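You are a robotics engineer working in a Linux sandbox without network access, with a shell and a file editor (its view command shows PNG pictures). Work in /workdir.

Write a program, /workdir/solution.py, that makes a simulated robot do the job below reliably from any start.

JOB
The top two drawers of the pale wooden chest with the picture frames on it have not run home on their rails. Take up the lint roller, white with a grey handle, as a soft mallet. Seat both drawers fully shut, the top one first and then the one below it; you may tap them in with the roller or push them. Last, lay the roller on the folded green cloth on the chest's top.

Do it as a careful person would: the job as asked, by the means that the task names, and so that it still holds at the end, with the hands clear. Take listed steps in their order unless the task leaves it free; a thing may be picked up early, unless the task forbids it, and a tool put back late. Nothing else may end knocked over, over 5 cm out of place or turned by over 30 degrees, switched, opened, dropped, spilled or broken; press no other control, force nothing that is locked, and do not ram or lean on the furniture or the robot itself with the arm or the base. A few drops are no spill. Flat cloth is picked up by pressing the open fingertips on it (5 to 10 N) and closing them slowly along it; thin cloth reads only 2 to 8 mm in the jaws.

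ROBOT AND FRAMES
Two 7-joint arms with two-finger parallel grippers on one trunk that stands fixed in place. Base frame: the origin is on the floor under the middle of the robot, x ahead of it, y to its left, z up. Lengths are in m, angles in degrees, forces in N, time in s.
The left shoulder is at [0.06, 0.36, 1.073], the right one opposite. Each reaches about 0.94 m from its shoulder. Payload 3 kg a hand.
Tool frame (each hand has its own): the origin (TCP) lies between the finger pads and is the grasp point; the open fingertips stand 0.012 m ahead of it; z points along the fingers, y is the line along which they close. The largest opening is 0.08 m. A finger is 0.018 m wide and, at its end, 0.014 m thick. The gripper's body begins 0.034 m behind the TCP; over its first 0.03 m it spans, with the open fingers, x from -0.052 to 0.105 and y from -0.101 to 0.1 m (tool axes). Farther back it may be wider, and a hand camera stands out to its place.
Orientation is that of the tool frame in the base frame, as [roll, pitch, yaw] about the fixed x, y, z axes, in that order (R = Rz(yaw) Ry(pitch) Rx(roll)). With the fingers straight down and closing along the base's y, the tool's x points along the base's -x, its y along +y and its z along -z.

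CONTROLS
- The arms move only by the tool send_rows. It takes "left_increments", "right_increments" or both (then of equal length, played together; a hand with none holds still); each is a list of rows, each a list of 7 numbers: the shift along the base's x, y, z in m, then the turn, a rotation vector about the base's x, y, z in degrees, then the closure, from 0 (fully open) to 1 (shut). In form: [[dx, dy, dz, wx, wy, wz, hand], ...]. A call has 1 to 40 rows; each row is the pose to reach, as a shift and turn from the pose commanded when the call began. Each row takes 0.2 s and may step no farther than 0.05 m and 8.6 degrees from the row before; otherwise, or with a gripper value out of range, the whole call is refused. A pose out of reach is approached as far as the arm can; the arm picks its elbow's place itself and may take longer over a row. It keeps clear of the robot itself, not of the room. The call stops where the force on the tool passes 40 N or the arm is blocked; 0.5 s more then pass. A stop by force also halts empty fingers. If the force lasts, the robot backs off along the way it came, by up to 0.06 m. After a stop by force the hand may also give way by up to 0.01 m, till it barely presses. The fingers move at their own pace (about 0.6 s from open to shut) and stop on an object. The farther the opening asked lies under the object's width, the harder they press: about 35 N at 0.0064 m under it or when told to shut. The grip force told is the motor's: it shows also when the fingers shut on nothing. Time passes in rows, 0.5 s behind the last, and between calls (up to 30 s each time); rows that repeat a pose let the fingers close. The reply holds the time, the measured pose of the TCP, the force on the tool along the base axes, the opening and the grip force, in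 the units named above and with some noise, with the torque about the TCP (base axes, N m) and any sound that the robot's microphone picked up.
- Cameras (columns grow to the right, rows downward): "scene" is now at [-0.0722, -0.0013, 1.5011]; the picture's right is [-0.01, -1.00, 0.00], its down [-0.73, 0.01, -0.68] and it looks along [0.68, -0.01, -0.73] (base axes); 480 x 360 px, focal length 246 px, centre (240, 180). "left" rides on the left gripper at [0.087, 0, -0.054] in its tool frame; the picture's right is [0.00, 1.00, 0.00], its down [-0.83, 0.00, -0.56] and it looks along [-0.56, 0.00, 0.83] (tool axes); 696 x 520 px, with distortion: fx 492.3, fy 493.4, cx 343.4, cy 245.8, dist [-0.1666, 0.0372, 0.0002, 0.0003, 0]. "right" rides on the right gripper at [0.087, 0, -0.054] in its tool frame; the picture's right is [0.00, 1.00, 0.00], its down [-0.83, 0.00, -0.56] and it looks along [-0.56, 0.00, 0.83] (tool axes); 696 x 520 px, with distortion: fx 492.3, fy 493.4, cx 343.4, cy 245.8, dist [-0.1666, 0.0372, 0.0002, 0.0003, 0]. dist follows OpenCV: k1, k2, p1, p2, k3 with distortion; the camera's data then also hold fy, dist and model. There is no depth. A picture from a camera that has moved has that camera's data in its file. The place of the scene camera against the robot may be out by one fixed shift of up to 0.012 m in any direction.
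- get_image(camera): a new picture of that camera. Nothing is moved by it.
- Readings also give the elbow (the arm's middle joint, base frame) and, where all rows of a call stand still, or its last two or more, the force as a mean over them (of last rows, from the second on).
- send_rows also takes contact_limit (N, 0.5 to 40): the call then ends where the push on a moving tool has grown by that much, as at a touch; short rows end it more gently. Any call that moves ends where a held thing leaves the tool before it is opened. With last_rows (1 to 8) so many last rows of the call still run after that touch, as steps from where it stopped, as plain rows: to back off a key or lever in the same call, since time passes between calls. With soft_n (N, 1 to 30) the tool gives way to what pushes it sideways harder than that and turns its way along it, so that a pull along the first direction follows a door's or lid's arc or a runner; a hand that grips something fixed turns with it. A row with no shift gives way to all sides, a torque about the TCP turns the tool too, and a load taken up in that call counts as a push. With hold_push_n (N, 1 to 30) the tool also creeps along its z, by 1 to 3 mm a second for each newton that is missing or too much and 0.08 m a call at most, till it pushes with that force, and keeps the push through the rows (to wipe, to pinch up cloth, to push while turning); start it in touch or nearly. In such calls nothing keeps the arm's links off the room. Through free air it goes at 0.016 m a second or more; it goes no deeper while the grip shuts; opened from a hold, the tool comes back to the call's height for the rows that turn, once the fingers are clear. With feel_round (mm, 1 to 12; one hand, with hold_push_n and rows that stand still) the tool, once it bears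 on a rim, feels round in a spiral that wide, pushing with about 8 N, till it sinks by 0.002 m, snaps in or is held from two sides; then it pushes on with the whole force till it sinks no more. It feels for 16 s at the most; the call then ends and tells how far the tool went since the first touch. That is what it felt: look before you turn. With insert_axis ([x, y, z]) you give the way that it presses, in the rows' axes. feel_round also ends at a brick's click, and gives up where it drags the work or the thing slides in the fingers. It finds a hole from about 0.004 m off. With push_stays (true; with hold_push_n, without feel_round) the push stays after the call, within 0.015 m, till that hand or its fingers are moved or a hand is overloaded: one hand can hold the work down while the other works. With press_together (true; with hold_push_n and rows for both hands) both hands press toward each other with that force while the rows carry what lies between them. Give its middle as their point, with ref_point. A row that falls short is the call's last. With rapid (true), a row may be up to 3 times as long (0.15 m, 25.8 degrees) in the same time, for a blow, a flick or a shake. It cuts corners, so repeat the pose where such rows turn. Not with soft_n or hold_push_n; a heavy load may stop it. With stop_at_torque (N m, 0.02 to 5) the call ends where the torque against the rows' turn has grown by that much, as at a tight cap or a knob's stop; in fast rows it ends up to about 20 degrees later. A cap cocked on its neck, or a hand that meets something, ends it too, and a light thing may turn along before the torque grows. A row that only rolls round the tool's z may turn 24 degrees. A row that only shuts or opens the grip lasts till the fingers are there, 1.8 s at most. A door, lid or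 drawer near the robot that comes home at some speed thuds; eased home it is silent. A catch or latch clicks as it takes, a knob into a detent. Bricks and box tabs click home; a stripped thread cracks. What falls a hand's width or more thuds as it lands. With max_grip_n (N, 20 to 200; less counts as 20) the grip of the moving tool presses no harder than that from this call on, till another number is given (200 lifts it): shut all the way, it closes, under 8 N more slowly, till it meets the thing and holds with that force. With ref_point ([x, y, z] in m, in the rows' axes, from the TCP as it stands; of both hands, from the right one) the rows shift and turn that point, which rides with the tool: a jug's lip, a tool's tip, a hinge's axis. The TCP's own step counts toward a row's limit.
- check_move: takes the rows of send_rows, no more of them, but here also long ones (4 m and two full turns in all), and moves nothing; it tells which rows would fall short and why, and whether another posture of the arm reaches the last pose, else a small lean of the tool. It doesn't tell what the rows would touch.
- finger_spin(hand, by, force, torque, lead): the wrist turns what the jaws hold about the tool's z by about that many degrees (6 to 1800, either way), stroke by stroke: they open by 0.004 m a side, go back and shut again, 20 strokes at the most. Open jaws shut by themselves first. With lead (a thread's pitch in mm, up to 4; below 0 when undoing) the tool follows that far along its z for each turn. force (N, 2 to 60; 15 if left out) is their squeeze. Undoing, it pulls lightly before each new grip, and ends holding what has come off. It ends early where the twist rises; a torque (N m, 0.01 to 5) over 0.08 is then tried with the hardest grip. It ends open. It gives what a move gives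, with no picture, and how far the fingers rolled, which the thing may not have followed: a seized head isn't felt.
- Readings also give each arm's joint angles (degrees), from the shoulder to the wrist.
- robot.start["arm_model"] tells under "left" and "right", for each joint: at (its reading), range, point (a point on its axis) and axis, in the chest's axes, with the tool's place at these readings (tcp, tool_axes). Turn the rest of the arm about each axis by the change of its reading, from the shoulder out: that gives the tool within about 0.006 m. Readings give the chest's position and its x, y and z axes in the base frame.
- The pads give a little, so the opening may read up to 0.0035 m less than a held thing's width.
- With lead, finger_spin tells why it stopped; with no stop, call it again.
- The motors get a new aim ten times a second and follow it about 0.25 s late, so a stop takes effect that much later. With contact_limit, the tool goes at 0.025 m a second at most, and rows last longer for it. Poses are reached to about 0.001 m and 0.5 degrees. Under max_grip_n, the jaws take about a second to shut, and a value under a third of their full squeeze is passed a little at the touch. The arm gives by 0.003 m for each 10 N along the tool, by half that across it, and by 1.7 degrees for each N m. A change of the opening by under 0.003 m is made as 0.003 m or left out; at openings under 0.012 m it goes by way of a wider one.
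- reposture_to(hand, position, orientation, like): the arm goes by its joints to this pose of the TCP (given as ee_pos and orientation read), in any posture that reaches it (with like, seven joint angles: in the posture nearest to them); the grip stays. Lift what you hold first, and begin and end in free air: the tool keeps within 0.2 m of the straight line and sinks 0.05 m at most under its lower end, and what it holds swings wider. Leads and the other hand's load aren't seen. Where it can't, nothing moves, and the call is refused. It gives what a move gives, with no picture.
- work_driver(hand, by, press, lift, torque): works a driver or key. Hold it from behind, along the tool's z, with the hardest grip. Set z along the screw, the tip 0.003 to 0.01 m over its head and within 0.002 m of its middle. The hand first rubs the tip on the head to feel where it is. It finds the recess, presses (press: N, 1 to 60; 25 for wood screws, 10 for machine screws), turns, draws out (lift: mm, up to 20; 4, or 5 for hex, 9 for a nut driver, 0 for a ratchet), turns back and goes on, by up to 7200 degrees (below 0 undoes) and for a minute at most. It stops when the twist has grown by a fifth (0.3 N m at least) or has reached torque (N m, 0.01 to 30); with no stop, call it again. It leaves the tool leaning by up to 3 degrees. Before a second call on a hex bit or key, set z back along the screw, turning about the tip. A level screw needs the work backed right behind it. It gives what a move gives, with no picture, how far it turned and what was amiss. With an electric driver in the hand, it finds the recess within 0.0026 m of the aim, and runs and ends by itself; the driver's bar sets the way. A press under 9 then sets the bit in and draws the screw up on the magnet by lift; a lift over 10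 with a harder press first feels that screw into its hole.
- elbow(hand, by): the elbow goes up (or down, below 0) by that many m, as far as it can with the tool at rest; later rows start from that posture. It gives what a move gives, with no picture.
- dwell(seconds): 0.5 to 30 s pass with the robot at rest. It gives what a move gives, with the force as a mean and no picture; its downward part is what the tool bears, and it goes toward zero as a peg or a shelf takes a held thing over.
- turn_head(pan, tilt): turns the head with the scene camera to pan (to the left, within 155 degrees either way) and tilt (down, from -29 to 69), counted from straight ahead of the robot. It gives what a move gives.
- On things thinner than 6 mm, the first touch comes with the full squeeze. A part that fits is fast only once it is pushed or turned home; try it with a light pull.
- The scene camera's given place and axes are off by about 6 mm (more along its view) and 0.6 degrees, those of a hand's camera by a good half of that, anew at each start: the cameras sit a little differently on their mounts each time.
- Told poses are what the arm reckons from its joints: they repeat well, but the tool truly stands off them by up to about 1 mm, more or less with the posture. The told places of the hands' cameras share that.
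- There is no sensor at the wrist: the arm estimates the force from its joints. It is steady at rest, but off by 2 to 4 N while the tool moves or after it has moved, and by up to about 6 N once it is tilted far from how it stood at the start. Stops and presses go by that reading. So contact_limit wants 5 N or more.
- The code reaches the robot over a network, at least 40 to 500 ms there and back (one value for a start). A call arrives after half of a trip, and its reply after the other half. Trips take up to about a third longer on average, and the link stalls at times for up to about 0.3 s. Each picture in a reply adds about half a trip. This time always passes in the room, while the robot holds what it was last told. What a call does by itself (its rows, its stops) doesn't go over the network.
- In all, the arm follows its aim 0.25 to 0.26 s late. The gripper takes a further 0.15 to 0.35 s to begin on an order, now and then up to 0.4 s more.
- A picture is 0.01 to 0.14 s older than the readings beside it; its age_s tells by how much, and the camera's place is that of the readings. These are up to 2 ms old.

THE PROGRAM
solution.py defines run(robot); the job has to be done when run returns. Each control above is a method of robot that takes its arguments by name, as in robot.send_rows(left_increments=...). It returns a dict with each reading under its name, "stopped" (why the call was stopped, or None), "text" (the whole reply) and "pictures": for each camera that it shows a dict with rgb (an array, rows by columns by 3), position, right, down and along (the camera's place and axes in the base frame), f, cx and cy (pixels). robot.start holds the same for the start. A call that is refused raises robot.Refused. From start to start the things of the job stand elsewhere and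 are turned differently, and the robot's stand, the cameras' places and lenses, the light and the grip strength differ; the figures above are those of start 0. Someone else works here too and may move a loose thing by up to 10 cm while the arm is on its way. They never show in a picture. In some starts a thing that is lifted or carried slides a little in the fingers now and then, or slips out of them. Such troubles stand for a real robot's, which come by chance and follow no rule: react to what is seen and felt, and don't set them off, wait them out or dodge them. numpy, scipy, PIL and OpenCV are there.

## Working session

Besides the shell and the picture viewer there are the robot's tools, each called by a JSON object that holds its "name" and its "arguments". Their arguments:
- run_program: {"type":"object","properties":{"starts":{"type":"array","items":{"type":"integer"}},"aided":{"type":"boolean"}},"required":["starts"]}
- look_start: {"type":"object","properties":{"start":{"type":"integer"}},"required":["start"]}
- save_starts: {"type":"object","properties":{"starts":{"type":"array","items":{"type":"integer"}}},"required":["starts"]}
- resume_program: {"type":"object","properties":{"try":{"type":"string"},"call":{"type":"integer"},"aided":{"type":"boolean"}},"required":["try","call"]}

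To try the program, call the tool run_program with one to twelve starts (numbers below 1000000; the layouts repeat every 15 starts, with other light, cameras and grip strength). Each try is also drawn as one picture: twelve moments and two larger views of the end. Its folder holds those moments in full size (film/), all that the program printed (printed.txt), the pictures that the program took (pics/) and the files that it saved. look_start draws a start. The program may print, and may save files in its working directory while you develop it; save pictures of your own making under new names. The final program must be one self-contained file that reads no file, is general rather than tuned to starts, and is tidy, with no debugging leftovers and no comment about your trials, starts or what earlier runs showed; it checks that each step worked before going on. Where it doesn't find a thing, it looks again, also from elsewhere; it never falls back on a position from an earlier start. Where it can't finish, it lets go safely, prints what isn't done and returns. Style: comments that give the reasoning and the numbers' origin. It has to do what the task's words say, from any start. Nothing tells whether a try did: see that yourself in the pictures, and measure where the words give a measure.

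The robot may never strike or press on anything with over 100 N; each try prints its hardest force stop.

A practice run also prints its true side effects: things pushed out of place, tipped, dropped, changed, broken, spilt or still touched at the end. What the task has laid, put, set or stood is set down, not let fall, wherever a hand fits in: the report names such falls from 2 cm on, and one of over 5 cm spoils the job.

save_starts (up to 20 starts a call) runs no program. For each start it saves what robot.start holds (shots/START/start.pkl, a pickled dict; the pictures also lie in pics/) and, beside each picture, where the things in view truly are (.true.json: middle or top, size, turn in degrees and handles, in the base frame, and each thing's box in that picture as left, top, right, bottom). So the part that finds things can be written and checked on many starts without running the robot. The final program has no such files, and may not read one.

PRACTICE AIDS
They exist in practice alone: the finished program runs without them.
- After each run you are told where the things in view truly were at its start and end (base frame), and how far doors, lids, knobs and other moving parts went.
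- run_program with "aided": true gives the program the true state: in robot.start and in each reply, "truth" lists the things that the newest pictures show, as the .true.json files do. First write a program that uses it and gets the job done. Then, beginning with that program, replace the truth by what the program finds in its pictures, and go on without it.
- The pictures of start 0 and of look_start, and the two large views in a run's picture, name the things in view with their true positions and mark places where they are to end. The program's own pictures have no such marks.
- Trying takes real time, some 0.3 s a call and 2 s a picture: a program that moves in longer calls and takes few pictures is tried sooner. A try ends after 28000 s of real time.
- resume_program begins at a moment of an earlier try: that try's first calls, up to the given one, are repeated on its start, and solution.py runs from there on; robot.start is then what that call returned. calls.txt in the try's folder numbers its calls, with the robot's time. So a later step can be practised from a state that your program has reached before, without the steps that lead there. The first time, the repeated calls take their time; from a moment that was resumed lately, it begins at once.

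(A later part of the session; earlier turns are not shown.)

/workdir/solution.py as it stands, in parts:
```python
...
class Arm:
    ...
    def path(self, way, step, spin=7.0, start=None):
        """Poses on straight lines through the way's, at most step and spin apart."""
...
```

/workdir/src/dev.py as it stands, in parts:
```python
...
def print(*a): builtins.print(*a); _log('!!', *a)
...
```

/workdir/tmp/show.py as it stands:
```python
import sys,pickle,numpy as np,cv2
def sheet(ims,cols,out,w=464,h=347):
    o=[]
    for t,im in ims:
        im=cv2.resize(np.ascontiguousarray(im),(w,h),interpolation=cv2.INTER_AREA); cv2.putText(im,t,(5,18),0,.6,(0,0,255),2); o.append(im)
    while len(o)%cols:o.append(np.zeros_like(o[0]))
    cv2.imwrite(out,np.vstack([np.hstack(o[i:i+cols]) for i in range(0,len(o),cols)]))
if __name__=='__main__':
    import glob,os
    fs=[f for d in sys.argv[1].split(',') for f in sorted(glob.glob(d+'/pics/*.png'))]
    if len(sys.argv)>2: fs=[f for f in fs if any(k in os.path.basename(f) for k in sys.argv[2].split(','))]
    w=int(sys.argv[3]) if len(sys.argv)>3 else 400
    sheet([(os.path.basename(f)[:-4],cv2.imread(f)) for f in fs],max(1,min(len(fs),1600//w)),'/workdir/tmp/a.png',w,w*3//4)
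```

{"name": "run_program", "arguments": {"starts": [405,406,407,408,409,410,411,412,413,414,415,418]}}

```text
start 405: the program ran to its end; ended at 110 s after 62 calls; force stops 0; side effects: none; picture: runs/029_start405/film.png
truly, at the start (base frame, m): lint roller middle [0.585, -0.008, 1.046], turned 42.0 degrees; top chest drawer middle [0.762, 0.089, 0.944], slid to 0.05 (shut 0.0, open 0.36); fourth chest drawer middle [0.758, 0.093, 0.784], slid to 0.05 (shut 0.0, open 0.36); folded cleaning cloth middle [0.749, -0.223, 1.03], turned -168.0 degrees; photo frame middle [0.793, 0.023, 1.109], turned -93.0 degrees; photo frame middle [0.927, 0.213, 1.109], turned -83.0 degrees
truly, at the end (base frame, m): lint roller middle [0.744, -0.244, 1.066], turned 60.0 degrees; top chest drawer middle [0.798, 0.054, 0.944], slid to -0.0 (shut 0.0, open 0.36); fourth chest drawer middle [0.793, 0.058, 0.784], slid to -0.0 (shut 0.0, open 0.36); folded cleaning cloth middle [0.749, -0.223, 1.03], turned -168.0 degrees; window handle middle [0.71, -0.47, 1.5], turned to 0.0 degrees (shut 0.0, open 90.0); photo frame middle [0.793, 0.023, 1.109], turned -93.0 degrees
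truly, parts that move: top chest drawer slides from 0 (shut) to 360 (open) mm: 50 at the start, -0 to 50 on the way, -0 at the end; fourth chest drawer slides from 0 (shut) to 360 (open) mm: 50 at the start, -0 to 50 on the way, -0 at the end; window handle turns from 0 (shut) to 90 (open) degrees: 0 at the start, 0 to 0 on the way, 0 at the end; third chest drawer slides from 0 (shut) to 360 (open) mm: 0 at the start, 0 to 0 on the way, 0 at the end
Setback: the roller is not where it was seen.
Both drawers are shut and the roller lies on the cloth.

start 406: the program ran to its end; ended at 125 s after 62 calls; force stops 0; side effects: none; picture: runs/029_start406/film.png
truly, at the start (base frame, m): lint roller middle [0.658, -0.008, 1.046], turned 45.0 degrees; top chest drawer middle [0.833, 0.089, 0.944], slid to 0.05 (shut 0.0, open 0.36); fourth chest drawer middle [0.829, 0.093, 0.784], slid to 0.05 (shut 0.0, open 0.36); folded cleaning cloth middle [0.745, -0.138, 1.03], turned -30.0 degrees; photo frame middle [0.861, 0.061, 1.109], turned -93.0 degrees
truly, at the end (base frame, m): lint roller middle [0.729, -0.14, 1.066], turned 15.0 degrees; top chest drawer middle [0.868, 0.054, 0.944], slid to -0.0 (shut 0.0, open 0.36); fourth chest drawer middle [0.864, 0.058, 0.784], slid to -0.0 (shut 0.0, open 0.36); folded cleaning cloth middle [0.745, -0.138, 1.03], turned -30.0 degrees; photo frame middle [0.861, 0.061, 1.109], turned -93.0 degrees
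truly, parts that move: top chest drawer slides from 0 (shut) to 360 (open) mm: 50 at the start, -0 to 50 on the way, -0 at the end; fourth chest drawer slides from 0 (shut) to 360 (open) mm: 50 at the start, -0 to 50 on the way, -0 at the end; third chest drawer slides from 0 (shut) to 360 (open) mm: 0 at the start, 0 to 0 on the way, 0 at the end
Setback: the roller is not where it was seen.
Both drawers are shut and the roller lies on the cloth.

start 407: the program ran to its end; ended at 101 s after 51 calls; force stops 0; side effects: none; picture: runs/029_start407/film.png
truly, at the start (base frame, m): lint roller middle [0.622, -0.196, 1.046], turned 153.0 degrees; top chest drawer middle [0.762, 0.018, 0.944], slid to 0.05 (shut 0.0, open 0.36); fourth chest drawer middle [0.758, 0.023, 0.784], slid to 0.05 (shut 0.0, open 0.36); folded cleaning cloth middle [0.837, -0.337, 1.03], turned 64.0 degrees; colouring pencil middle [0.688, 0.028, 0.931], turned -135.0 degrees; colouring pencil middle [0.675, 0.009, 0.931], turned -136.0 degrees; colouring pencil middle [0.732, 0.082, 0.931], turned -136.0 degrees; colouring pencil middle [0.709, 0.04, 0.931], turned -135.0 degrees; colouring pencil middle [0.728, 0.05, 0.931], turned -134.0 degrees; photo frame middle [0.838, -0.058, 1.109], turned -93.0 degrees; colouring pencil middle [0.753, 0.094, 0.931], turned -134.0 degrees; colouring pencil middle [0.779, 0.1, 0.931], turned -134.0 degrees
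truly, at the end (base frame, m): lint roller middle [0.798, -0.324, 1.066], turned 15.0 degrees; top chest drawer middle [0.798, -0.017, 0.944], slid to -0.0 (shut 0.0, open 0.36); fourth chest drawer middle [0.793, -0.013, 0.784], slid to -0.0 (shut 0.0, open 0.36); folded cleaning cloth middle [0.837, -0.337, 1.03], turned 64.0 degrees; window handle middle [0.71, -0.54, 1.5], turned to 0.0 degrees (shut 0.0, open 90.0); photo frame middle [0.838, -0.058, 1.109], turned -93.0 degrees
truly, parts that move: top chest drawer slides from 0 (shut) to 360 (open) mm: 50 at the start, -0 to 50 on the way, -0 at the end; fourth chest drawer slides from 0 (shut) to 360 (open) mm: 50 at the start, -0 to 50 on the way, -0 at the end; window handle turns from 0 (shut) to 90 (open) degrees: 0 at the start, 0 to 0 on the way, 0 at the end; third chest drawer slides from 0 (shut) to 360 (open) mm: 0 at the start, 0 to 0 on the way, 0 at the end
Both drawers are shut and the roller lies on the cloth.

start 408: the program ran to its end; ended at 107 s after 51 calls; force stops 0; side effects: none; picture: runs/029_start408/film.png
truly, at the start (base frame, m): lint roller middle [0.576, 0.004, 1.046], turned 45.0 degrees; top chest drawer middle [0.762, 0.089, 0.944], slid to 0.05 (shut 0.0, open 0.36); fourth chest drawer middle [0.758, 0.093, 0.784], slid to 0.05 (shut 0.0, open 0.36); folded cleaning cloth middle [0.785, -0.205, 1.03], turned -24.0 degrees; photo frame middle [0.778, 0.073, 1.109], turned -93.0 degrees
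truly, at the end (base frame, m): lint roller middle [0.764, -0.217, 1.066], turned 30.0 degrees; top chest drawer middle [0.798, 0.054, 0.944], slid to -0.0 (shut 0.0, open 0.36); fourth chest drawer middle [0.793, 0.058, 0.784], slid to -0.0 (shut 0.0, open 0.36); folded cleaning cloth middle [0.785, -0.205, 1.03], turned -24.0 degrees; window handle middle [0.71, -0.47, 1.5], turned to 0.0 degrees (shut 0.0, open 90.0); photo frame middle [0.778, 0.073, 1.109], turned -93.0 degrees
truly, parts that move: top chest drawer slides from 0 (shut) to 360 (open) mm: 50 at the start, -0 to 50 on the way, -0 at the end; fourth chest drawer slides from 0 (shut) to 360 (open) mm: 50 at the start, -0 to 50 on the way, -0 at the end; window handle turns from 0 (shut) to 90 (open) degrees: 0 at the start, 0 to 0 on the way, 0 at the end; third chest drawer slides from 0 (shut) to 360 (open) mm: 0 at the start, 0 to 0 on the way, 0 at the end
Both drawers are shut and the roller lies on the cloth.

start 409: the program ran to its end; ended at 107 s after 51 calls; force stops 0; side effects: none; picture: runs/029_start409/film.png
truly, at the start (base frame, m): lint roller middle [0.623, -0.04, 1.046], turned -9.0 degrees; top chest drawer middle [0.762, 0.089, 0.944], slid to 0.05 (shut 0.0, open 0.36); fourth chest drawer middle [0.758, 0.093, 0.784], slid to 0.05 (shut 0.0, open 0.36); folded cleaning cloth middle [0.849, -0.235, 1.03], turned -121.0 degrees; photo frame middle [0.779, 0.072, 1.109], turned -93.0 degrees; photo frame middle [0.914, 0.261, 1.109], turned -83.0 degrees; colouring pencil middle [0.732, 0.152, 0.931], turned -136.0 degrees; colouring pencil middle [0.753, 0.165, 0.931], turned -134.0 degrees; colouring pencil middle [0.803, 0.208, 0.931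], turned -134.0 degrees; colouring pencil middle [0.779, 0.171, 0.931], turned -134.0 degrees; colouring pencil middle [0.709, 0.111, 0.931], turned -135.0 degrees; colouring pencil middle [0.817, 0.224, 0.931], turned -136.0 degrees; colouring pencil middle [0.728, 0.121, 0.931], turned -134.0 degrees; colouring pencil middle [0.688, 0.098, 0.931], turned -135.0 degrees; colouring pencil middle [0.828, 0.243, 0.931], turned -136.0 degrees; colouring pencil middle [0.801, 0.182, 0.931], turned -134.0 degrees
truly, at the end (base frame, m): lint roller middle [0.818, -0.231, 1.066], turned 15.0 degrees; top chest drawer middle [0.798, 0.054, 0.944], slid to -0.0 (shut 0.0, open 0.36); fourth chest drawer middle [0.793, 0.058, 0.784], slid to -0.0 (shut 0.0, open 0.36); folded cleaning cloth middle [0.849, -0.235, 1.03], turned -121.0 degrees; photo frame middle [0.779, 0.072, 1.109], turned -93.0 degrees
truly, parts that move: top chest drawer slides from 0 (shut) to 360 (open) mm: 50 at the start, -0 to 50 on the way, -0 at the end; fourth chest drawer slides from 0 (shut) to 360 (open) mm: 50 at the start, -0 to 50 on the way, -0 at the end; third chest drawer slides from 0 (shut) to 360 (open) mm: 0 at the start, 0 to 0 on the way, 0 at the end
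Both drawers are shut and the roller lies on the cloth.

start 410: the program ran to its end; ended at 125 s after 67 calls; force stops 0; side effects: none; picture: runs/029_start410/film.png
truly, at the start (base frame, m): lint roller middle [0.571, 0.009, 1.046], turned 45.0 degrees; top chest drawer middle [0.762, 0.089, 0.944], slid to 0.05 (shut 0.0, open 0.36); fourth chest drawer middle [0.758, 0.094, 0.784], slid to 0.05 (shut 0.0, open 0.36); folded cleaning cloth middle [0.81, -0.21, 1.03], turned -138.0 degrees; photo frame middle [0.774, 0.078, 1.109], turned -93.0 degrees
truly, at the end (base frame, m): lint roller middle [0.79, -0.212, 1.066], turned 0.0 degrees; top chest drawer middle [0.798, 0.054, 0.944], slid to -0.0 (shut 0.0, open 0.36); fourth chest drawer middle [0.793, 0.058, 0.784], slid to -0.0 (shut 0.0, open 0.36); folded cleaning cloth middle [0.81, -0.21, 1.03], turned -138.0 degrees; photo frame middle [0.774, 0.078, 1.109], turned -93.0 degrees
truly, parts that move: top chest drawer slides from 0 (shut) to 360 (open) mm: 50 at the start, -0 to 50 on the way, -0 at the end; fourth chest drawer slides from 0 (shut) to 360 (open) mm: 50 at the start, -0 to 50 on the way, -0 at the end; third chest drawer slides from 0 (shut) to 360 (open) mm: 0 at the start, 0 to 0 on the way, 0 at the end
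Setback: stopped in row 5 (right hand): the held thing left the tool; the commanded pose is now the measured one.
Both drawers are shut and the roller lies on the cloth.

start 411: the program ran to its end; ended at 131 s after 69 calls; force stops 0; side effects: none; picture: runs/029_start411/film.png
truly, at the start (base frame, m): lint roller middle [0.667, -0.051, 1.046], turned -100.0 degrees; top chest drawer middle [0.833, 0.089, 0.944], slid to 0.05 (shut 0.0, open 0.36); fourth chest drawer middle [0.829, 0.094, 0.784], slid to 0.05 (shut 0.0, open 0.36); folded cleaning cloth middle [0.871, -0.232, 1.03], turned -147.0 degrees; window handle middle [0.781, -0.469, 1.5], turned to 0.0 degrees (shut 0.0, open 90.0)
truly, at the end (base frame, m): lint roller middle [0.85, -0.233, 1.066], turned 0.0 degrees; top chest drawer middle [0.868, 0.054, 0.944], slid to -0.0 (shut 0.0, open 0.36); fourth chest drawer middle [0.864, 0.058, 0.784], slid to -0.0 (shut 0.0, open 0.36); folded cleaning cloth middle [0.871, -0.232, 1.03], turned -147.0 degrees; photo frame middle [0.907, 0.016, 1.109], turned -93.0 degrees
truly, parts that move: top chest drawer slides from 0 (shut) to 360 (open) mm: 50 at the start, -0 to 50 on the way, -0 at the end; fourth chest drawer slides from 0 (shut) to 360 (open) mm: 50 at the start, -0 to 50 on the way, -0 at the end; window handle turns from 0 (shut) to 90 (open) degrees: 0 at the start, 0 to 0 on the way, 0 at the end; third chest drawer slides from 0 (shut) to 360 (open) mm: 0 at the start, 0 to 0 on the way, 0 at the end
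Both drawers are shut and the roller lies on the cloth.

start 412: the program ran to its end; ended at 179 s after 98 calls; force stops 0; side effects: none; picture: runs/029_start412/film.png
truly, at the start (base frame, m): lint roller middle [0.705, -0.073, 1.046], turned -149.0 degrees; top chest drawer middle [0.833, 0.089, 0.944], slid to 0.05 (shut 0.0, open 0.36); fourth chest drawer middle [0.829, 0.094, 0.784], slid to 0.05 (shut 0.0, open 0.36); folded cleaning cloth middle [0.883, -0.178, 1.03], turned -8.0 degrees; photo frame middle [0.844, 0.078, 1.109], turned -93.0 degrees
truly, at the end (base frame, m): lint roller middle [0.871, -0.17, 1.066], turned -15.0 degrees; top chest drawer middle [0.868, 0.054, 0.944], slid to -0.0 (shut 0.0, open 0.36); fourth chest drawer middle [0.864, 0.058, 0.784], slid to -0.0 (shut 0.0, open 0.36); folded cleaning cloth middle [0.883, -0.178, 1.03], turned -8.0 degrees; photo frame middle [0.844, 0.078, 1.109], turned -93.0 degrees
truly, parts that move: top chest drawer slides from 0 (shut) to 360 (open) mm: 50 at the start, -0 to 50 on the way, -0 at the end; fourth chest drawer slides from 0 (shut) to 360 (open) mm: 50 at the start, -0 to 50 on the way, -0 at the end; third chest drawer slides from 0 (shut) to 360 (open) mm: 0 at the start, 0 to 0 on the way, 0 at the end
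Setback: stopped in row 16 (right hand): the held thing left the tool; the commanded pose is now the measured one.
Setback: the hand met something on its way down to the roller.
Both drawers are shut and the roller lies on the cloth.

start 413: the program ran to its end; ended at 171 s after 88 calls; force stops 0; side effects: none; picture: runs/029_start413/film.png
truly, at the start (base frame, m): lint roller middle [0.66, -0.112, 1.046], turned -143.0 degrees; top chest drawer middle [0.833, 0.019, 0.944], slid to 0.05 (shut 0.0, open 0.36); fourth chest drawer middle [0.829, 0.023, 0.784], slid to 0.05 (shut 0.0, open 0.36); folded cleaning cloth middle [0.8, -0.255, 1.03], turned 123.0 degrees
truly, at the end (base frame, m): lint roller middle [0.771, -0.254, 1.066], turned -16.0 degrees; top chest drawer middle [0.868, -0.017, 0.944], slid to -0.0 (shut 0.0, open 0.36); fourth chest drawer middle [0.864, -0.012, 0.784], slid to -0.0 (shut 0.0, open 0.36); folded cleaning cloth middle [0.8, -0.255, 1.03], turned 123.0 degrees; photo frame middle [0.919, -0.068, 1.109], turned -93.0 degrees
truly, parts that move: top chest drawer slides from 0 (shut) to 360 (open) mm: 50 at the start, -0 to 50 on the way, -0 at the end; fourth chest drawer slides from 0 (shut) to 360 (open) mm: 50 at the start, -0 to 50 on the way, -0 at the end; window handle turns from 0 (shut) to 90 (open) degrees: 0 at the start, 0 to 0 on the way, 0 at the end; third chest drawer slides from 0 (shut) to 360 (open) mm: 0 at the start, 0 to 0 on the way, 0 at the end
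Both drawers are shut and the roller lies on the cloth.

start 414: the program ran to its end; ended at 98 s after 51 calls; force stops 0; side effects: none; picture: runs/029_start414/film.png
truly, at the start (base frame, m): lint roller middle [0.583, -0.053, 1.046], turned 45.0 degrees; top chest drawer middle [0.762, 0.089, 0.944], slid to 0.05 (shut 0.0, open 0.36); fourth chest drawer middle [0.758, 0.093, 0.784], slid to 0.05 (shut 0.0, open 0.36); folded cleaning cloth middle [0.735, -0.205, 1.03], turned -138.0 degrees; photo frame middle [0.786, 0.016, 1.109], turned -93.0 degrees; colouring pencil middle [0.675, 0.08, 0.931], turned -136.0 degrees; colouring pencil middle [0.688, 0.098, 0.931], turned -135.0 degrees; colouring pencil middle [0.709, 0.111, 0.931], turned -135.0 degrees; window handle middle [0.71, -0.47, 1.5], turned to 0.0 degrees (shut 0.0, open 90.0); colouring pencil middle [0.732, 0.152, 0.931], turned -136.0 degrees; colouring pencil middle [0.728, 0.121, 0.931], turned -134.0 degrees; colouring pencil middle [0.753, 0.165, 0.931], turned -134.0 degrees
truly, at the end (base frame, m): lint roller middle [0.715, -0.206, 1.066], turned -1.0 degrees; top chest drawer middle [0.798, 0.054, 0.944], slid to -0.0 (shut 0.0, open 0.36); fourth chest drawer middle [0.793, 0.058, 0.784], slid to -0.0 (shut 0.0, open 0.36); folded cleaning cloth middle [0.735, -0.205, 1.03], turned -138.0 degrees; photo frame middle [0.786, 0.016, 1.109], turned -93.0 degrees
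truly, parts that move: top chest drawer slides from 0 (shut) to 360 (open) mm: 50 at the start, -0 to 50 on the way, -0 at the end; fourth chest drawer slides from 0 (shut) to 360 (open) mm: 50 at the start, -0 to 50 on the way, -0 at the end; window handle turns from 0 (shut) to 90 (open) degrees: 0 at the start, 0 to 0 on the way, 0 at the end; third chest drawer slides from 0 (shut) to 360 (open) mm: 0 at the start, 0 to 0 on the way, 0 at the end
Both drawers are shut and the roller lies on the cloth.

start 415: the program ran to its end; ended at 106 s after 52 calls; force stops 0; side effects: none; picture: runs/029_start415/film.png
truly, at the start (base frame, m): lint roller middle [0.652, -0.072, 1.046], turned 45.0 degrees; top chest drawer middle [0.833, 0.018, 0.944], slid to 0.05 (shut 0.0, open 0.36); fourth chest drawer middle [0.829, 0.023, 0.784], slid to 0.05 (shut 0.0, open 0.36); folded cleaning cloth middle [0.765, -0.231, 1.03], turned -29.0 degrees; photo frame middle [0.854, -0.003, 1.109], turned -93.0 degrees
truly, at the end (base frame, m): lint roller middle [0.75, -0.237, 1.066], turned 15.0 degrees; top chest drawer middle [0.868, -0.017, 0.944], slid to -0.0 (shut 0.0, open 0.36); fourth chest drawer middle [0.864, -0.013, 0.784], slid to -0.0 (shut 0.0, open 0.36); folded cleaning cloth middle [0.765, -0.231, 1.03], turned -29.0 degrees; photo frame middle [0.854, -0.003, 1.109], turned -93.0 degrees
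truly, parts that move: top chest drawer slides from 0 (shut) to 360 (open) mm: 50 at the start, -0 to 50 on the way, -0 at the end; fourth chest drawer slides from 0 (shut) to 360 (open) mm: 50 at the start, -0 to 50 on the way, -0 at the end; third chest drawer slides from 0 (shut) to 360 (open) mm: 0 at the start, 0 to 0 on the way, 0 at the end
Both drawers are shut and the roller lies on the cloth.

start 418: the program ran to its end; ended at 176 s after 82 calls; force stops 0; side effects: none; picture: runs/029_start418/film.png
truly, at the start (base frame, m): lint roller middle [0.42, -0.564, 1.046], turned 95.0 degrees; top chest drawer middle [0.652, -0.526, 0.944], slid to 0.05 (shut 0.0, open 0.36); fourth chest drawer middle [0.652, -0.52, 0.784], slid to 0.05 (shut 0.0, open 0.36); folded cleaning cloth middle [0.448, -0.822, 1.03], turned 43.0 degrees; photo frame middle [0.62, -0.594, 1.109], turned -138.0 degrees; colouring pencil middle [0.584, -0.471, 0.931], turned 179.0 degrees; colouring pencil middle [0.606, -0.467, 0.931], turned -180.0 degrees; colouring pencil middle [0.63, -0.473, 0.931], turned 180.0 degrees; colouring pencil middle [0.65, -0.479, 0.931], turned -179.0 degrees; colouring pencil middle [0.676, -0.46, 0.931], turned 179.0 degrees
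truly, at the end (base frame, m): lint roller middle [0.428, -0.789, 1.066], turned -46.0 degrees; top chest drawer middle [0.652, -0.576, 0.944], slid to -0.0 (shut 0.0, open 0.36); fourth chest drawer middle [0.652, -0.57, 0.784], slid to -0.0 (shut 0.0, open 0.36); folded cleaning cloth middle [0.448, -0.822, 1.03], turned 43.0 degrees; photo frame middle [0.62, -0.594, 1.109], turned -138.0 degrees
truly, parts that move: top chest drawer slides from 0 (shut) to 360 (open) mm: 50 at the start, -0 to 50 on the way, -0 at the end; fourth chest drawer slides from 0 (shut) to 360 (open) mm: 50 at the start, -0 to 50 on the way, -0 at the end; third chest drawer slides from 0 (shut) to 360 (open) mm: 0 at the start, 0 to 0 on the way, 0 at the end
Setback: the roller is not where it was seen.
Both drawers are shut and the roller lies on the cloth.
```

View /workdir/runs/029_start412/film.png

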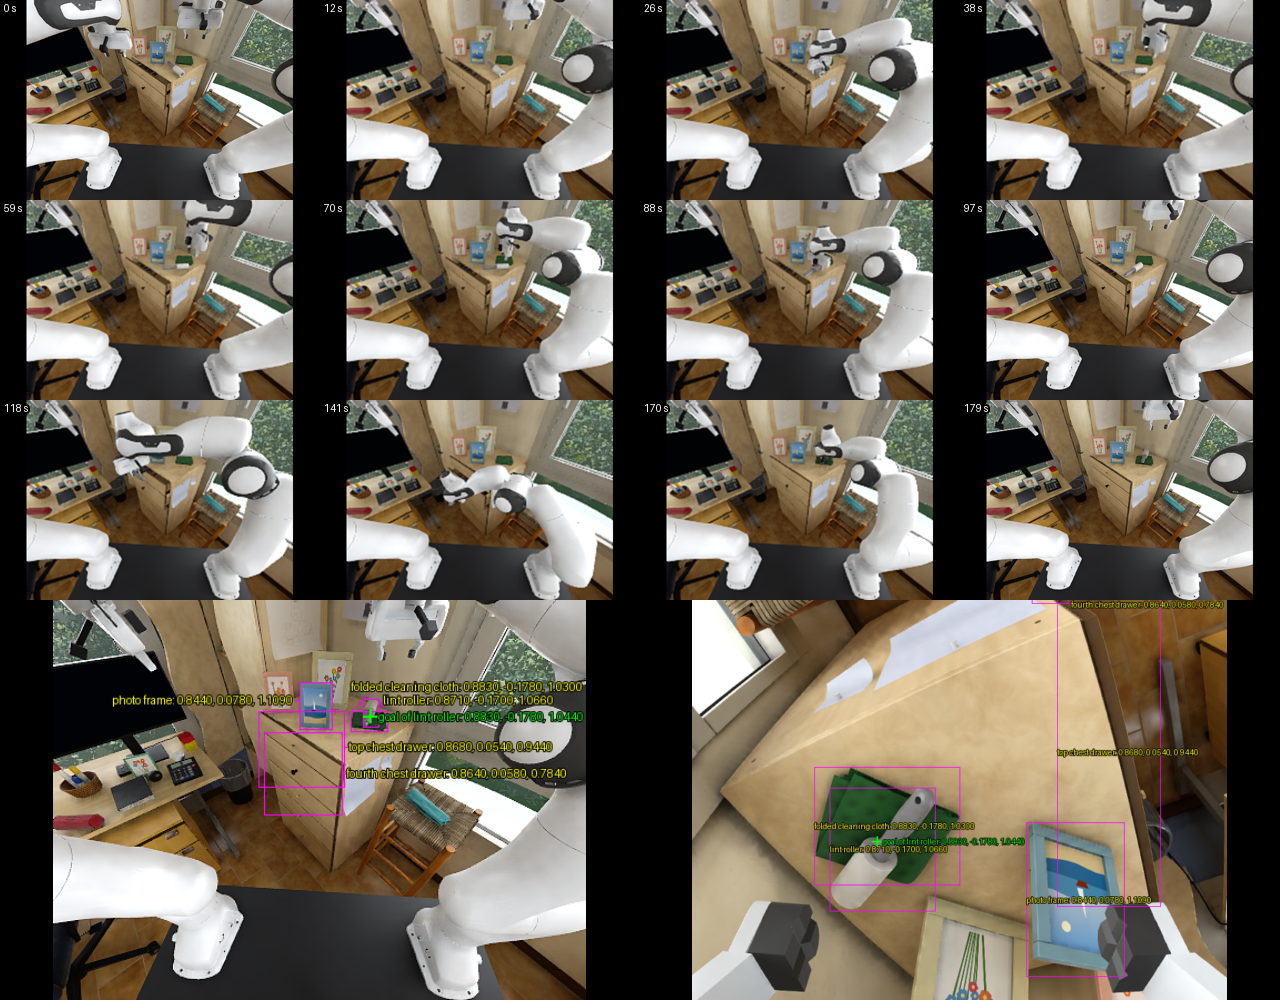

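```bash
cd /workdir && cp solution.py tmp/solution_029.py && cp src/p2.py tmp/p2_029.py && cp src/p1.py tmp/p1_029.py; ls runs/029_start412/pics | grep png | tr '\n' ' '; sed -n 14,52p runs/029_start412/calls.txt | cut -c1-110
```

```text
000_left.png 000_right.png 000_scene.png 006_left.png 007_right.png 011_right.png 012_left.png 013_scene.png 014_left.png 018_right.png 021_right.png 032_right.png 033_left.png 034_scene.png 035_left.png 039_right.png 046_right.png 047_left.png 048_scene.png 049_left.png 053_right.png 056_right.png 069_right.png 070_left.png 071_scene.png 072_left.png 076_right.png 079_right.png 085_right.png 086_left.png 088_right.png 093_right.png 094_left.png 097_right.png 102_right.png 103_left.png 116_right.png 117_left.png 118_scene.png 119_left.png 14 19.9 s send_rows
15 20.0 s get_image
16 25.7 s send_rows
17 25.8 s get_image
18 27.9 s send_rows
19 28.4 s check_move
20 32.5 s send_rows
21 35.3 s send_rows
22 35.4 s check_move
23 38.2 s send_rows
24 38.3 s check_move
25 41.8 s send_rows
26 41.9 s get_image
27 42.1 s get_image
28 42.3 s get_image
29 44.5 s get_image
30 46.0 s check_move
31 51.3 s send_rows
32 51.5 s get_image
33 55.8 s send_rows
34 55.9 s check_move
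35 58.7 s send_rows
36 58.8 s check_move
37 62.2 s send_rows
38 62.3 s get_image
39 62.5 s get_image
40 62.7 s get_image
41 64.7 s get_image
42 65.9 s check_move
43 70.4 s send_rows
44 70.5 s get_image
45 76.7 s send_rows
46 76.8 s get_image
47 78.9 s send_rows
48 79.3 s check_move
49 82.3 s send_rows
50 86.5 s send_rows
51 88.4 s send_rows
52 88.5 s check_move
```

{"name": "run_program", "arguments": {"starts": [416,417,419,426,427,428,433,437,442,448,456,458]}}

```text
start 416: the program ran to its end; ended at 120 s after 62 calls; force stops 0; side effects: none; picture: runs/030_start416/film.png
truly, at the start (base frame, m): lint roller middle [0.657, -0.063, 1.046], turned 56.0 degrees; top chest drawer middle [0.762, 0.019, 0.944], slid to 0.05 (shut 0.0, open 0.36); fourth chest drawer middle [0.758, 0.023, 0.784], slid to 0.05 (shut 0.0, open 0.36); folded cleaning cloth middle [0.78, -0.256, 1.03], turned -45.0 degrees; photo frame middle [0.848, -0.067, 1.109], turned -93.0 degrees; colouring pencil middle [0.675, 0.009, 0.931], turned -136.0 degrees; colouring pencil middle [0.688, 0.028, 0.931], turned -135.0 degrees; colouring pencil middle [0.709, 0.04, 0.931], turned -135.0 degrees; colouring pencil middle [0.728, 0.051, 0.931], turned -134.0 degrees
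truly, at the end (base frame, m): lint roller middle [0.755, -0.254, 1.066], turned 0.0 degrees; top chest drawer middle [0.798, -0.017, 0.944], slid to -0.0 (shut 0.0, open 0.36); fourth chest drawer middle [0.793, -0.012, 0.784], slid to -0.0 (shut 0.0, open 0.36); folded cleaning cloth middle [0.78, -0.256, 1.03], turned -45.0 degrees; photo frame middle [0.848, -0.067, 1.109], turned -93.0 degrees
truly, parts that move: top chest drawer slides from 0 (shut) to 360 (open) mm: 50 at the start, -0 to 50 on the way, -0 at the end; fourth chest drawer slides from 0 (shut) to 360 (open) mm: 50 at the start, -0 to 50 on the way, -0 at the end; third chest drawer slides from 0 (shut) to 360 (open) mm: 0 at the start, 0 to 0 on the way, 0 at the end
Setback: the roller is not where it was seen.
Both drawers are shut and the roller lies on the cloth.

start 417: the program ran to its end; ended at 114 s after 51 calls; force stops 0; side effects: none; picture: runs/030_start417/film.png
truly, at the start (base frame, m): lint roller middle [0.629, -0.088, 1.046], turned 146.0 degrees; top chest drawer middle [0.762, 0.019, 0.944], slid to 0.05 (shut 0.0, open 0.36); fourth chest drawer middle [0.758, 0.023, 0.784], slid to 0.05 (shut 0.0, open 0.36); folded cleaning cloth middle [0.819, -0.336, 1.03], turned 57.0 degrees; photo frame middle [0.849, -0.069, 1.109], turned -93.0 degrees; colouring pencil middle [0.675, 0.009, 0.931], turned -136.0 degrees; pinned note middle [0.696, -0.358, 0.867], its own corners [[0.643, -0.341, 0.86], [0.718, -0.396, 0.823], [0.74, -0.394, 0.891], [0.67, -0.325, 0.912]], 39% lying open
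truly, at the end (base frame, m): lint roller middle [0.779, -0.33, 1.066], turned 15.0 degrees; top chest drawer middle [0.798, -0.017, 0.944], slid to -0.0 (shut 0.0, open 0.36); fourth chest drawer middle [0.793, -0.012, 0.784], slid to -0.0 (shut 0.0, open 0.36); folded cleaning cloth middle [0.819, -0.336, 1.03], turned 57.0 degrees; window handle middle [0.71, -0.54, 1.5], turned to 0.0 degrees (shut 0.0, open 90.0); photo frame middle [0.849, -0.069, 1.109], turned -93.0 degrees
truly, parts that move: top chest drawer slides from 0 (shut) to 360 (open) mm: 50 at the start, -0 to 50 on the way, -0 at the end; fourth chest drawer slides from 0 (shut) to 360 (open) mm: 50 at the start, -0 to 50 on the way, -0 at the end; window handle turns from 0 (shut) to 90 (open) degrees: 0 at the start, 0 to 0 on the way, 0 at the end; third chest drawer slides from 0 (shut) to 360 (open) mm: 0 at the start, 0 to 0 on the way, 0 at the end
Both drawers are shut and the roller lies on the cloth.

start 419: the program ran to its end; ended at 593 s after 301 calls; force stops 0; side effects: none; picture: runs/030_start419/film.png
truly, at the start (base frame, m): lint roller middle [0.63, -0.1, 1.046], turned -167.0 degrees; top chest drawer middle [0.798, 0.054, 0.944], slid to 0.05 (shut 0.0, open 0.36); fourth chest drawer middle [0.793, 0.058, 0.784], slid to 0.05 (shut 0.0, open 0.36); folded cleaning cloth middle [0.849, -0.298, 1.03], turned -91.0 degrees; window handle middle [0.745, -0.505, 1.5], turned to 0.0 degrees (shut 0.0, open 90.0)
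truly, at the end (base frame, m): lint roller middle [0.828, -0.308, 1.066], turned 14.0 degrees; top chest drawer middle [0.833, 0.018, 0.944], slid to -0.0 (shut 0.0, open 0.36); fourth chest drawer middle [0.829, 0.023, 0.784], slid to -0.0 (shut 0.0, open 0.36); folded cleaning cloth middle [0.849, -0.298, 1.03], turned -91.0 degrees; photo frame middle [0.88, -0.029, 1.109], turned -93.0 degrees
truly, parts that move: top chest drawer slides from 0 (shut) to 360 (open) mm: 50 at the start, -0 to 50 on the way, -0 at the end; fourth chest drawer slides from 0 (shut) to 360 (open) mm: 50 at the start, -0 to 50 on the way, -0 at the end; window handle turns from 0 (shut) to 90 (open) degrees: 0 at the start, 0 to 0 on the way, 0 at the end; third chest drawer slides from 0 (shut) to 360 (open) mm: 0 at the start, 0 to 0 on the way, 0 at the end
Setback: stopped in row 5 (right hand): the held thing left the tool; the commanded pose is now the measured one.
Setback: stopped in row 5 (right hand): the held thing left the tool; the commanded pose is now the measured one.
Setback: the roller is not where it was seen.
Setback: stopped in row 6 (right hand): the held thing left the tool; the commanded pose is now the measured one.
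Setback: stopped in row 8 (right hand): the held thing left the tool; the commanded pose is now the measured one.
Setback: the roller had pivoted too far in the fingers.
Setback: the roller had pivoted too far in the fingers.
Setback: the roller had pivoted too far in the fingers.
Setback: stopped in row 10 (right hand): the held thing left the tool; the commanded pose is now the measured one.
Setback: the roller had pivoted too far in the fingers.
Setback: stopped in row 6 (right hand): the held thing left the tool; the commanded pose is now the measured one.
Setback: the roller had pivoted too far in the fingers.
Both drawers are shut and the roller lies on the cloth.

start 426: the program ran to its end; ended at 134 s after 69 calls; force stops 0; side effects: none; picture: runs/030_start426/film.png
truly, at the start (base frame, m): lint roller middle [0.667, -0.052, 1.046], turned -100.0 degrees; top chest drawer middle [0.833, 0.089, 0.944], slid to 0.05 (shut 0.0, open 0.36); fourth chest drawer middle [0.829, 0.093, 0.784], slid to 0.05 (shut 0.0, open 0.36); folded cleaning cloth middle [0.87, -0.233, 1.03], turned -147.0 degrees; colouring pencil middle [0.759, 0.098, 0.931], turned -135.0 degrees; colouring pencil middle [0.746, 0.08, 0.931], turned -136.0 degrees; colouring pencil middle [0.78, 0.111, 0.931], turned -135.0 degrees; colouring pencil middle [0.803, 0.152, 0.931], turned -136.0 degrees
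truly, at the end (base frame, m): lint roller middle [0.853, -0.237, 1.066], turned -1.0 degrees; top chest drawer middle [0.868, 0.054, 0.944], slid to -0.0 (shut 0.0, open 0.36); fourth chest drawer middle [0.864, 0.058, 0.784], slid to -0.0 (shut 0.0, open 0.36); folded cleaning cloth middle [0.87, -0.233, 1.03], turned -147.0 degrees; photo frame middle [0.907, 0.015, 1.109], turned -93.0 degrees
truly, parts that move: top chest drawer slides from 0 (shut) to 360 (open) mm: 50 at the start, -0 to 50 on the way, -0 at the end; fourth chest drawer slides from 0 (shut) to 360 (open) mm: 50 at the start, -0 to 50 on the way, -0 at the end; third chest drawer slides from 0 (shut) to 360 (open) mm: 0 at the start, 0 to 0 on the way, 0 at the end
Both drawers are shut and the roller lies on the cloth.

start 427: the program ran to its end; ended at 127 s after 69 calls; force stops 0; side effects: none; picture: runs/030_start427/film.png
truly, at the start (base frame, m): lint roller middle [0.705, -0.073, 1.046], turned -149.0 degrees; top chest drawer middle [0.833, 0.089, 0.944], slid to 0.05 (shut 0.0, open 0.36); fourth chest drawer middle [0.829, 0.093, 0.784], slid to 0.05 (shut 0.0, open 0.36); folded cleaning cloth middle [0.882, -0.178, 1.03], turned -8.0 degrees; photo frame middle [0.844, 0.077, 1.109], turned -93.0 degrees
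truly, at the end (base frame, m): lint roller middle [0.866, -0.18, 1.066], turned 0.0 degrees; top chest drawer middle [0.868, 0.054, 0.944], slid to -0.0 (shut 0.0, open 0.36); fourth chest drawer middle [0.864, 0.058, 0.784], slid to -0.0 (shut 0.0, open 0.36); folded cleaning cloth middle [0.882, -0.178, 1.03], turned -8.0 degrees; photo frame middle [0.844, 0.077, 1.109], turned -93.0 degrees
truly, parts that move: top chest drawer slides from 0 (shut) to 360 (open) mm: 50 at the start, -0 to 50 on the way, -0 at the end; fourth chest drawer slides from 0 (shut) to 360 (open) mm: 50 at the start, -0 to 50 on the way, -0 at the end; third chest drawer slides from 0 (shut) to 360 (open) mm: 0 at the start, 0 to 0 on the way, 0 at the end
Both drawers are shut and the roller lies on the cloth.

start 428: the program ran to its end; ended at 137 s after 88 calls; force stops 0; side effects: none; picture: runs/030_start428/film.png
truly, at the start (base frame, m): lint roller middle [0.66, -0.112, 1.046], turned -143.0 degrees; top chest drawer middle [0.833, 0.018, 0.944], slid to 0.05 (shut 0.0, open 0.36); fourth chest drawer middle [0.829, 0.023, 0.784], slid to 0.05 (shut 0.0, open 0.36); folded cleaning cloth middle [0.8, -0.255, 1.03], turned 123.0 degrees
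truly, at the end (base frame, m): lint roller middle [0.779, -0.256, 1.066], turned -16.0 degrees; top chest drawer middle [0.868, -0.017, 0.944], slid to -0.0 (shut 0.0, open 0.36); fourth chest drawer middle [0.864, -0.013, 0.784], slid to -0.0 (shut 0.0, open 0.36); folded cleaning cloth middle [0.8, -0.255, 1.03], turned 123.0 degrees; photo frame middle [0.919, -0.068, 1.109], turned -93.0 degrees
truly, parts that move: top chest drawer slides from 0 (shut) to 360 (open) mm: 50 at the start, -0 to 50 on the way, -0 at the end; fourth chest drawer slides from 0 (shut) to 360 (open) mm: 50 at the start, -0 to 50 on the way, -0 at the end; window handle turns from 0 (shut) to 90 (open) degrees: 0 at the start, 0 to 0 on the way, 0 at the end; third chest drawer slides from 0 (shut) to 360 (open) mm: 0 at the start, 0 to 0 on the way, 0 at the end
Both drawers are shut and the roller lies on the cloth.

start 433: the program ran to its end; ended at 109 s after 51 calls; force stops 0; side effects: none; picture: runs/030_start433/film.png
truly, at the start (base frame, m): lint roller middle [0.42, -0.564, 1.046], turned 95.0 degrees; top chest drawer middle [0.652, -0.526, 0.944], slid to 0.05 (shut 0.0, open 0.36); fourth chest drawer middle [0.652, -0.52, 0.784], slid to 0.05 (shut 0.0, open 0.36); folded cleaning cloth middle [0.448, -0.822, 1.03], turned 43.0 degrees; photo frame middle [0.62, -0.594, 1.109], turned -138.0 degrees
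truly, at the end (base frame, m): lint roller middle [0.425, -0.789, 1.066], turned -45.0 degrees; top chest drawer middle [0.652, -0.576, 0.944], slid to -0.0 (shut 0.0, open 0.36); fourth chest drawer middle [0.652, -0.57, 0.784], slid to -0.0 (shut 0.0, open 0.36); folded cleaning cloth middle [0.448, -0.822, 1.03], turned 43.0 degrees; photo frame middle [0.62, -0.594, 1.109], turned -138.0 degrees
truly, parts that move: top chest drawer slides from 0 (shut) to 360 (open) mm: 50 at the start, -0 to 50 on the way, -0 at the end; fourth chest drawer slides from 0 (shut) to 360 (open) mm: 50 at the start, -0 to 50 on the way, -0 at the end; third chest drawer slides from 0 (shut) to 360 (open) mm: 0 at the start, 0 to 0 on the way, 0 at the end
Both drawers are shut and the roller lies on the cloth.

start 437: the program ran to its end; ended at 129 s after 64 calls; force stops 0; side effects: none; picture: runs/030_start437/film.png
truly, at the start (base frame, m): lint roller middle [0.622, -0.196, 1.046], turned 153.0 degrees; top chest drawer middle [0.762, 0.018, 0.944], slid to 0.05 (shut 0.0, open 0.36); fourth chest drawer middle [0.758, 0.023, 0.784], slid to 0.05 (shut 0.0, open 0.36); folded cleaning cloth middle [0.837, -0.337, 1.03], turned 64.0 degrees; window handle middle [0.71, -0.54, 1.5], turned to 0.0 degrees (shut 0.0, open 90.0); colouring pencil middle [0.732, 0.082, 0.931], turned -136.0 degrees; colouring pencil middle [0.753, 0.094, 0.931], turned -134.0 degrees; photo frame middle [0.838, -0.058, 1.109], turned -93.0 degrees; photo frame middle [0.972, 0.132, 1.109], turned -83.0 degrees; colouring pencil middle [0.709, 0.04, 0.931], turned -135.0 degrees; colouring pencil middle [0.688, 0.028, 0.931], turned -135.0 degrees; colouring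 pencil middle [0.728, 0.05, 0.931], turned -134.0 degrees; colouring pencil middle [0.779, 0.1, 0.931], turned -134.0 degrees; colouring pencil middle [0.803, 0.137, 0.931], turned -134.0 degrees
truly, at the end (base frame, m): lint roller middle [0.803, -0.321, 1.066], turned 15.0 degrees; top chest drawer middle [0.798, -0.017, 0.944], slid to -0.0 (shut 0.0, open 0.36); fourth chest drawer middle [0.793, -0.013, 0.784], slid to -0.0 (shut 0.0, open 0.36); folded cleaning cloth middle [0.837, -0.337, 1.03], turned 64.0 degrees; window handle middle [0.71, -0.54, 1.5], turned to 0.0 degrees (shut 0.0, open 90.0); photo frame middle [0.838, -0.058, 1.109], turned -93.0 degrees
truly, parts that move: top chest drawer slides from 0 (shut) to 360 (open) mm: 50 at the start, -0 to 50 on the way, -0 at the end; fourth chest drawer slides from 0 (shut) to 360 (open) mm: 50 at the start, -0 to 50 on the way, -0 at the end; window handle turns from 0 (shut) to 90 (open) degrees: 0 at the start, 0 to 0 on the way, 0 at the end; third chest drawer slides from 0 (shut) to 360 (open) mm: 0 at the start, 0 to 0 on the way, 0 at the end
Setback: the roller is not where it was seen.
Both drawers are shut and the roller lies on the cloth.

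start 442: the program ran to its end; ended at 139 s after 69 calls; force stops 0; side effects: none; picture: runs/030_start442/film.png
truly, at the start (base frame, m): lint roller middle [0.705, -0.073, 1.046], turned -149.0 degrees; top chest drawer middle [0.833, 0.089, 0.944], slid to 0.05 (shut 0.0, open 0.36); fourth chest drawer middle [0.829, 0.094, 0.784], slid to 0.05 (shut 0.0, open 0.36); folded cleaning cloth middle [0.883, -0.178, 1.03], turned -8.0 degrees; photo frame middle [0.844, 0.078, 1.109], turned -93.0 degrees
truly, at the end (base frame, m): lint roller middle [0.858, -0.18, 1.066], turned -2.0 degrees; top chest drawer middle [0.868, 0.054, 0.944], slid to -0.0 (shut 0.0, open 0.36); fourth chest drawer middle [0.864, 0.058, 0.784], slid to -0.0 (shut 0.0, open 0.36); folded cleaning cloth middle [0.883, -0.178, 1.03], turned -8.0 degrees; photo frame middle [0.844, 0.078, 1.109], turned -93.0 degrees
truly, parts that move: top chest drawer slides from 0 (shut) to 360 (open) mm: 50 at the start, -0 to 50 on the way, -0 at the end; fourth chest drawer slides from 0 (shut) to 360 (open) mm: 50 at the start, -0 to 50 on the way, -0 at the end; third chest drawer slides from 0 (shut) to 360 (open) mm: 0 at the start, 0 to 0 on the way, 0 at the end
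Both drawers are shut and the roller lies on the cloth.

start 448: the program ran to its end; ended at 114 s after 51 calls; force stops 0; side effects: none; picture: runs/030_start448/film.png
truly, at the start (base frame, m): lint roller middle [0.42, -0.564, 1.046], turned 95.0 degrees; top chest drawer middle [0.652, -0.526, 0.944], slid to 0.05 (shut 0.0, open 0.36); fourth chest drawer middle [0.652, -0.52, 0.784], slid to 0.05 (shut 0.0, open 0.36); folded cleaning cloth middle [0.448, -0.822, 1.03], turned 43.0 degrees; photo frame middle [0.62, -0.594, 1.109], turned -138.0 degrees; colouring pencil middle [0.584, -0.471, 0.931], turned 179.0 degrees
truly, at the end (base frame, m): lint roller middle [0.432, -0.784, 1.066], turned -45.0 degrees; top chest drawer middle [0.652, -0.576, 0.944], slid to -0.0 (shut 0.0, open 0.36); fourth chest drawer middle [0.652, -0.57, 0.784], slid to -0.0 (shut 0.0, open 0.36); folded cleaning cloth middle [0.448, -0.822, 1.03], turned 43.0 degrees; photo frame middle [0.62, -0.594, 1.109], turned -138.0 degrees
truly, parts that move: top chest drawer slides from 0 (shut) to 360 (open) mm: 50 at the start, -0 to 50 on the way, -0 at the end; fourth chest drawer slides from 0 (shut) to 360 (open) mm: 50 at the start, -0 to 50 on the way, -0 at the end; window handle turns from 0 (shut) to 90 (open) degrees: 0 at the start, 0 to 0 on the way, 0 at the end; third chest drawer slides from 0 (shut) to 360 (open) mm: 0 at the start, 0 to 0 on the way, 0 at the end
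Both drawers are shut and the roller lies on the cloth.

start 456: the program ran to its end; ended at 174 s after 82 calls; force stops 0; side effects: none; picture: runs/030_start456/film.png
truly, at the start (base frame, m): lint roller middle [0.667, -0.052, 1.046], turned -100.0 degrees; top chest drawer middle [0.833, 0.089, 0.944], slid to 0.05 (shut 0.0, open 0.36); fourth chest drawer middle [0.829, 0.093, 0.784], slid to 0.05 (shut 0.0, open 0.36); folded cleaning cloth middle [0.87, -0.233, 1.03], turned -147.0 degrees; photo frame middle [0.907, 0.015, 1.109], turned -93.0 degrees
truly, at the end (base frame, m): lint roller middle [0.858, -0.235, 1.066], turned 0.0 degrees; top chest drawer middle [0.868, 0.054, 0.944], slid to -0.0 (shut 0.0, open 0.36); fourth chest drawer middle [0.864, 0.058, 0.784], slid to -0.0 (shut 0.0, open 0.36); folded cleaning cloth middle [0.871, -0.233, 1.03], turned -147.0 degrees; photo frame middle [0.907, 0.015, 1.109], turned -93.0 degrees
truly, parts that move: top chest drawer slides from 0 (shut) to 360 (open) mm: 50 at the start, -0 to 50 on the way, -0 at the end; fourth chest drawer slides from 0 (shut) to 360 (open) mm: 50 at the start, -0 to 50 on the way, -0 at the end; window handle turns from 0 (shut) to 90 (open) degrees: 0 at the start, 0 to 0 on the way, 0 at the end; third chest drawer slides from 0 (shut) to 360 (open) mm: 0 at the start, 0 to 0 on the way, 0 at the end
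Setback: the roller is not where it was seen.
Both drawers are shut and the roller lies on the cloth.

start 458: the program ran to its end; ended at 149 s after 86 calls; force stops 0; side effects: none; picture: runs/030_start458/film.png
truly, at the start (base frame, m): lint roller middle [0.66, -0.112, 1.046], turned -143.0 degrees; top chest drawer middle [0.833, 0.018, 0.944], slid to 0.05 (shut 0.0, open 0.36); fourth chest drawer middle [0.829, 0.023, 0.784], slid to 0.05 (shut 0.0, open 0.36); folded cleaning cloth middle [0.8, -0.255, 1.03], turned 123.0 degrees
truly, at the end (base frame, m): lint roller middle [0.779, -0.254, 1.066], turned -16.0 degrees; top chest drawer middle [0.868, -0.017, 0.944], slid to -0.0 (shut 0.0, open 0.36); fourth chest drawer middle [0.864, -0.013, 0.784], slid to -0.0 (shut 0.0, open 0.36); folded cleaning cloth middle [0.8, -0.255, 1.03], turned 123.0 degrees; photo frame middle [0.919, -0.068, 1.109], turned -93.0 degrees
truly, parts that move: top chest drawer slides from 0 (shut) to 360 (open) mm: 50 at the start, -0 to 50 on the way, -0 at the end; fourth chest drawer slides from 0 (shut) to 360 (open) mm: 50 at the start, -0 to 50 on the way, -0 at the end; third chest drawer slides from 0 (shut) to 360 (open) mm: 0 at the start, 0 to 0 on the way, 0 at the end
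Both drawers are shut and the roller lies on the cloth.
```

```bash
cd /workdir && cmp solution.py tmp/solution_029.py && echo same; cat > tmp/t37.py <<'E'
import glob,os,cv2,sys
from show import sheet
d=sys.argv[1]; fs=sorted(glob.glob(d+'/pics/*.png')); n=[os.path.basename(f)[:-4] for f in fs]
# the watcher's pictures of the held roller: a left picture right after a right one, with no scene picture next
ks=[i for i in range(6,len(n)-1) if n[i].endswith('left') and n[i-1].endswith('right') and not n[i+1].endswith('scene')]
print([n[i] for i in ks])
sheet([(n[i],cv2.imread(fs[i])[:300,:400]) for i in ks],4,'/workdir/tmp/a.png',360,270)
E
cd tmp && python3 t37.py ../runs/030_start419
```

```text
same
['120_left', '149_left', '178_left', '184_left', '229_left', '237_left', '244_left', '287_left', '314_left', '322_left']
```

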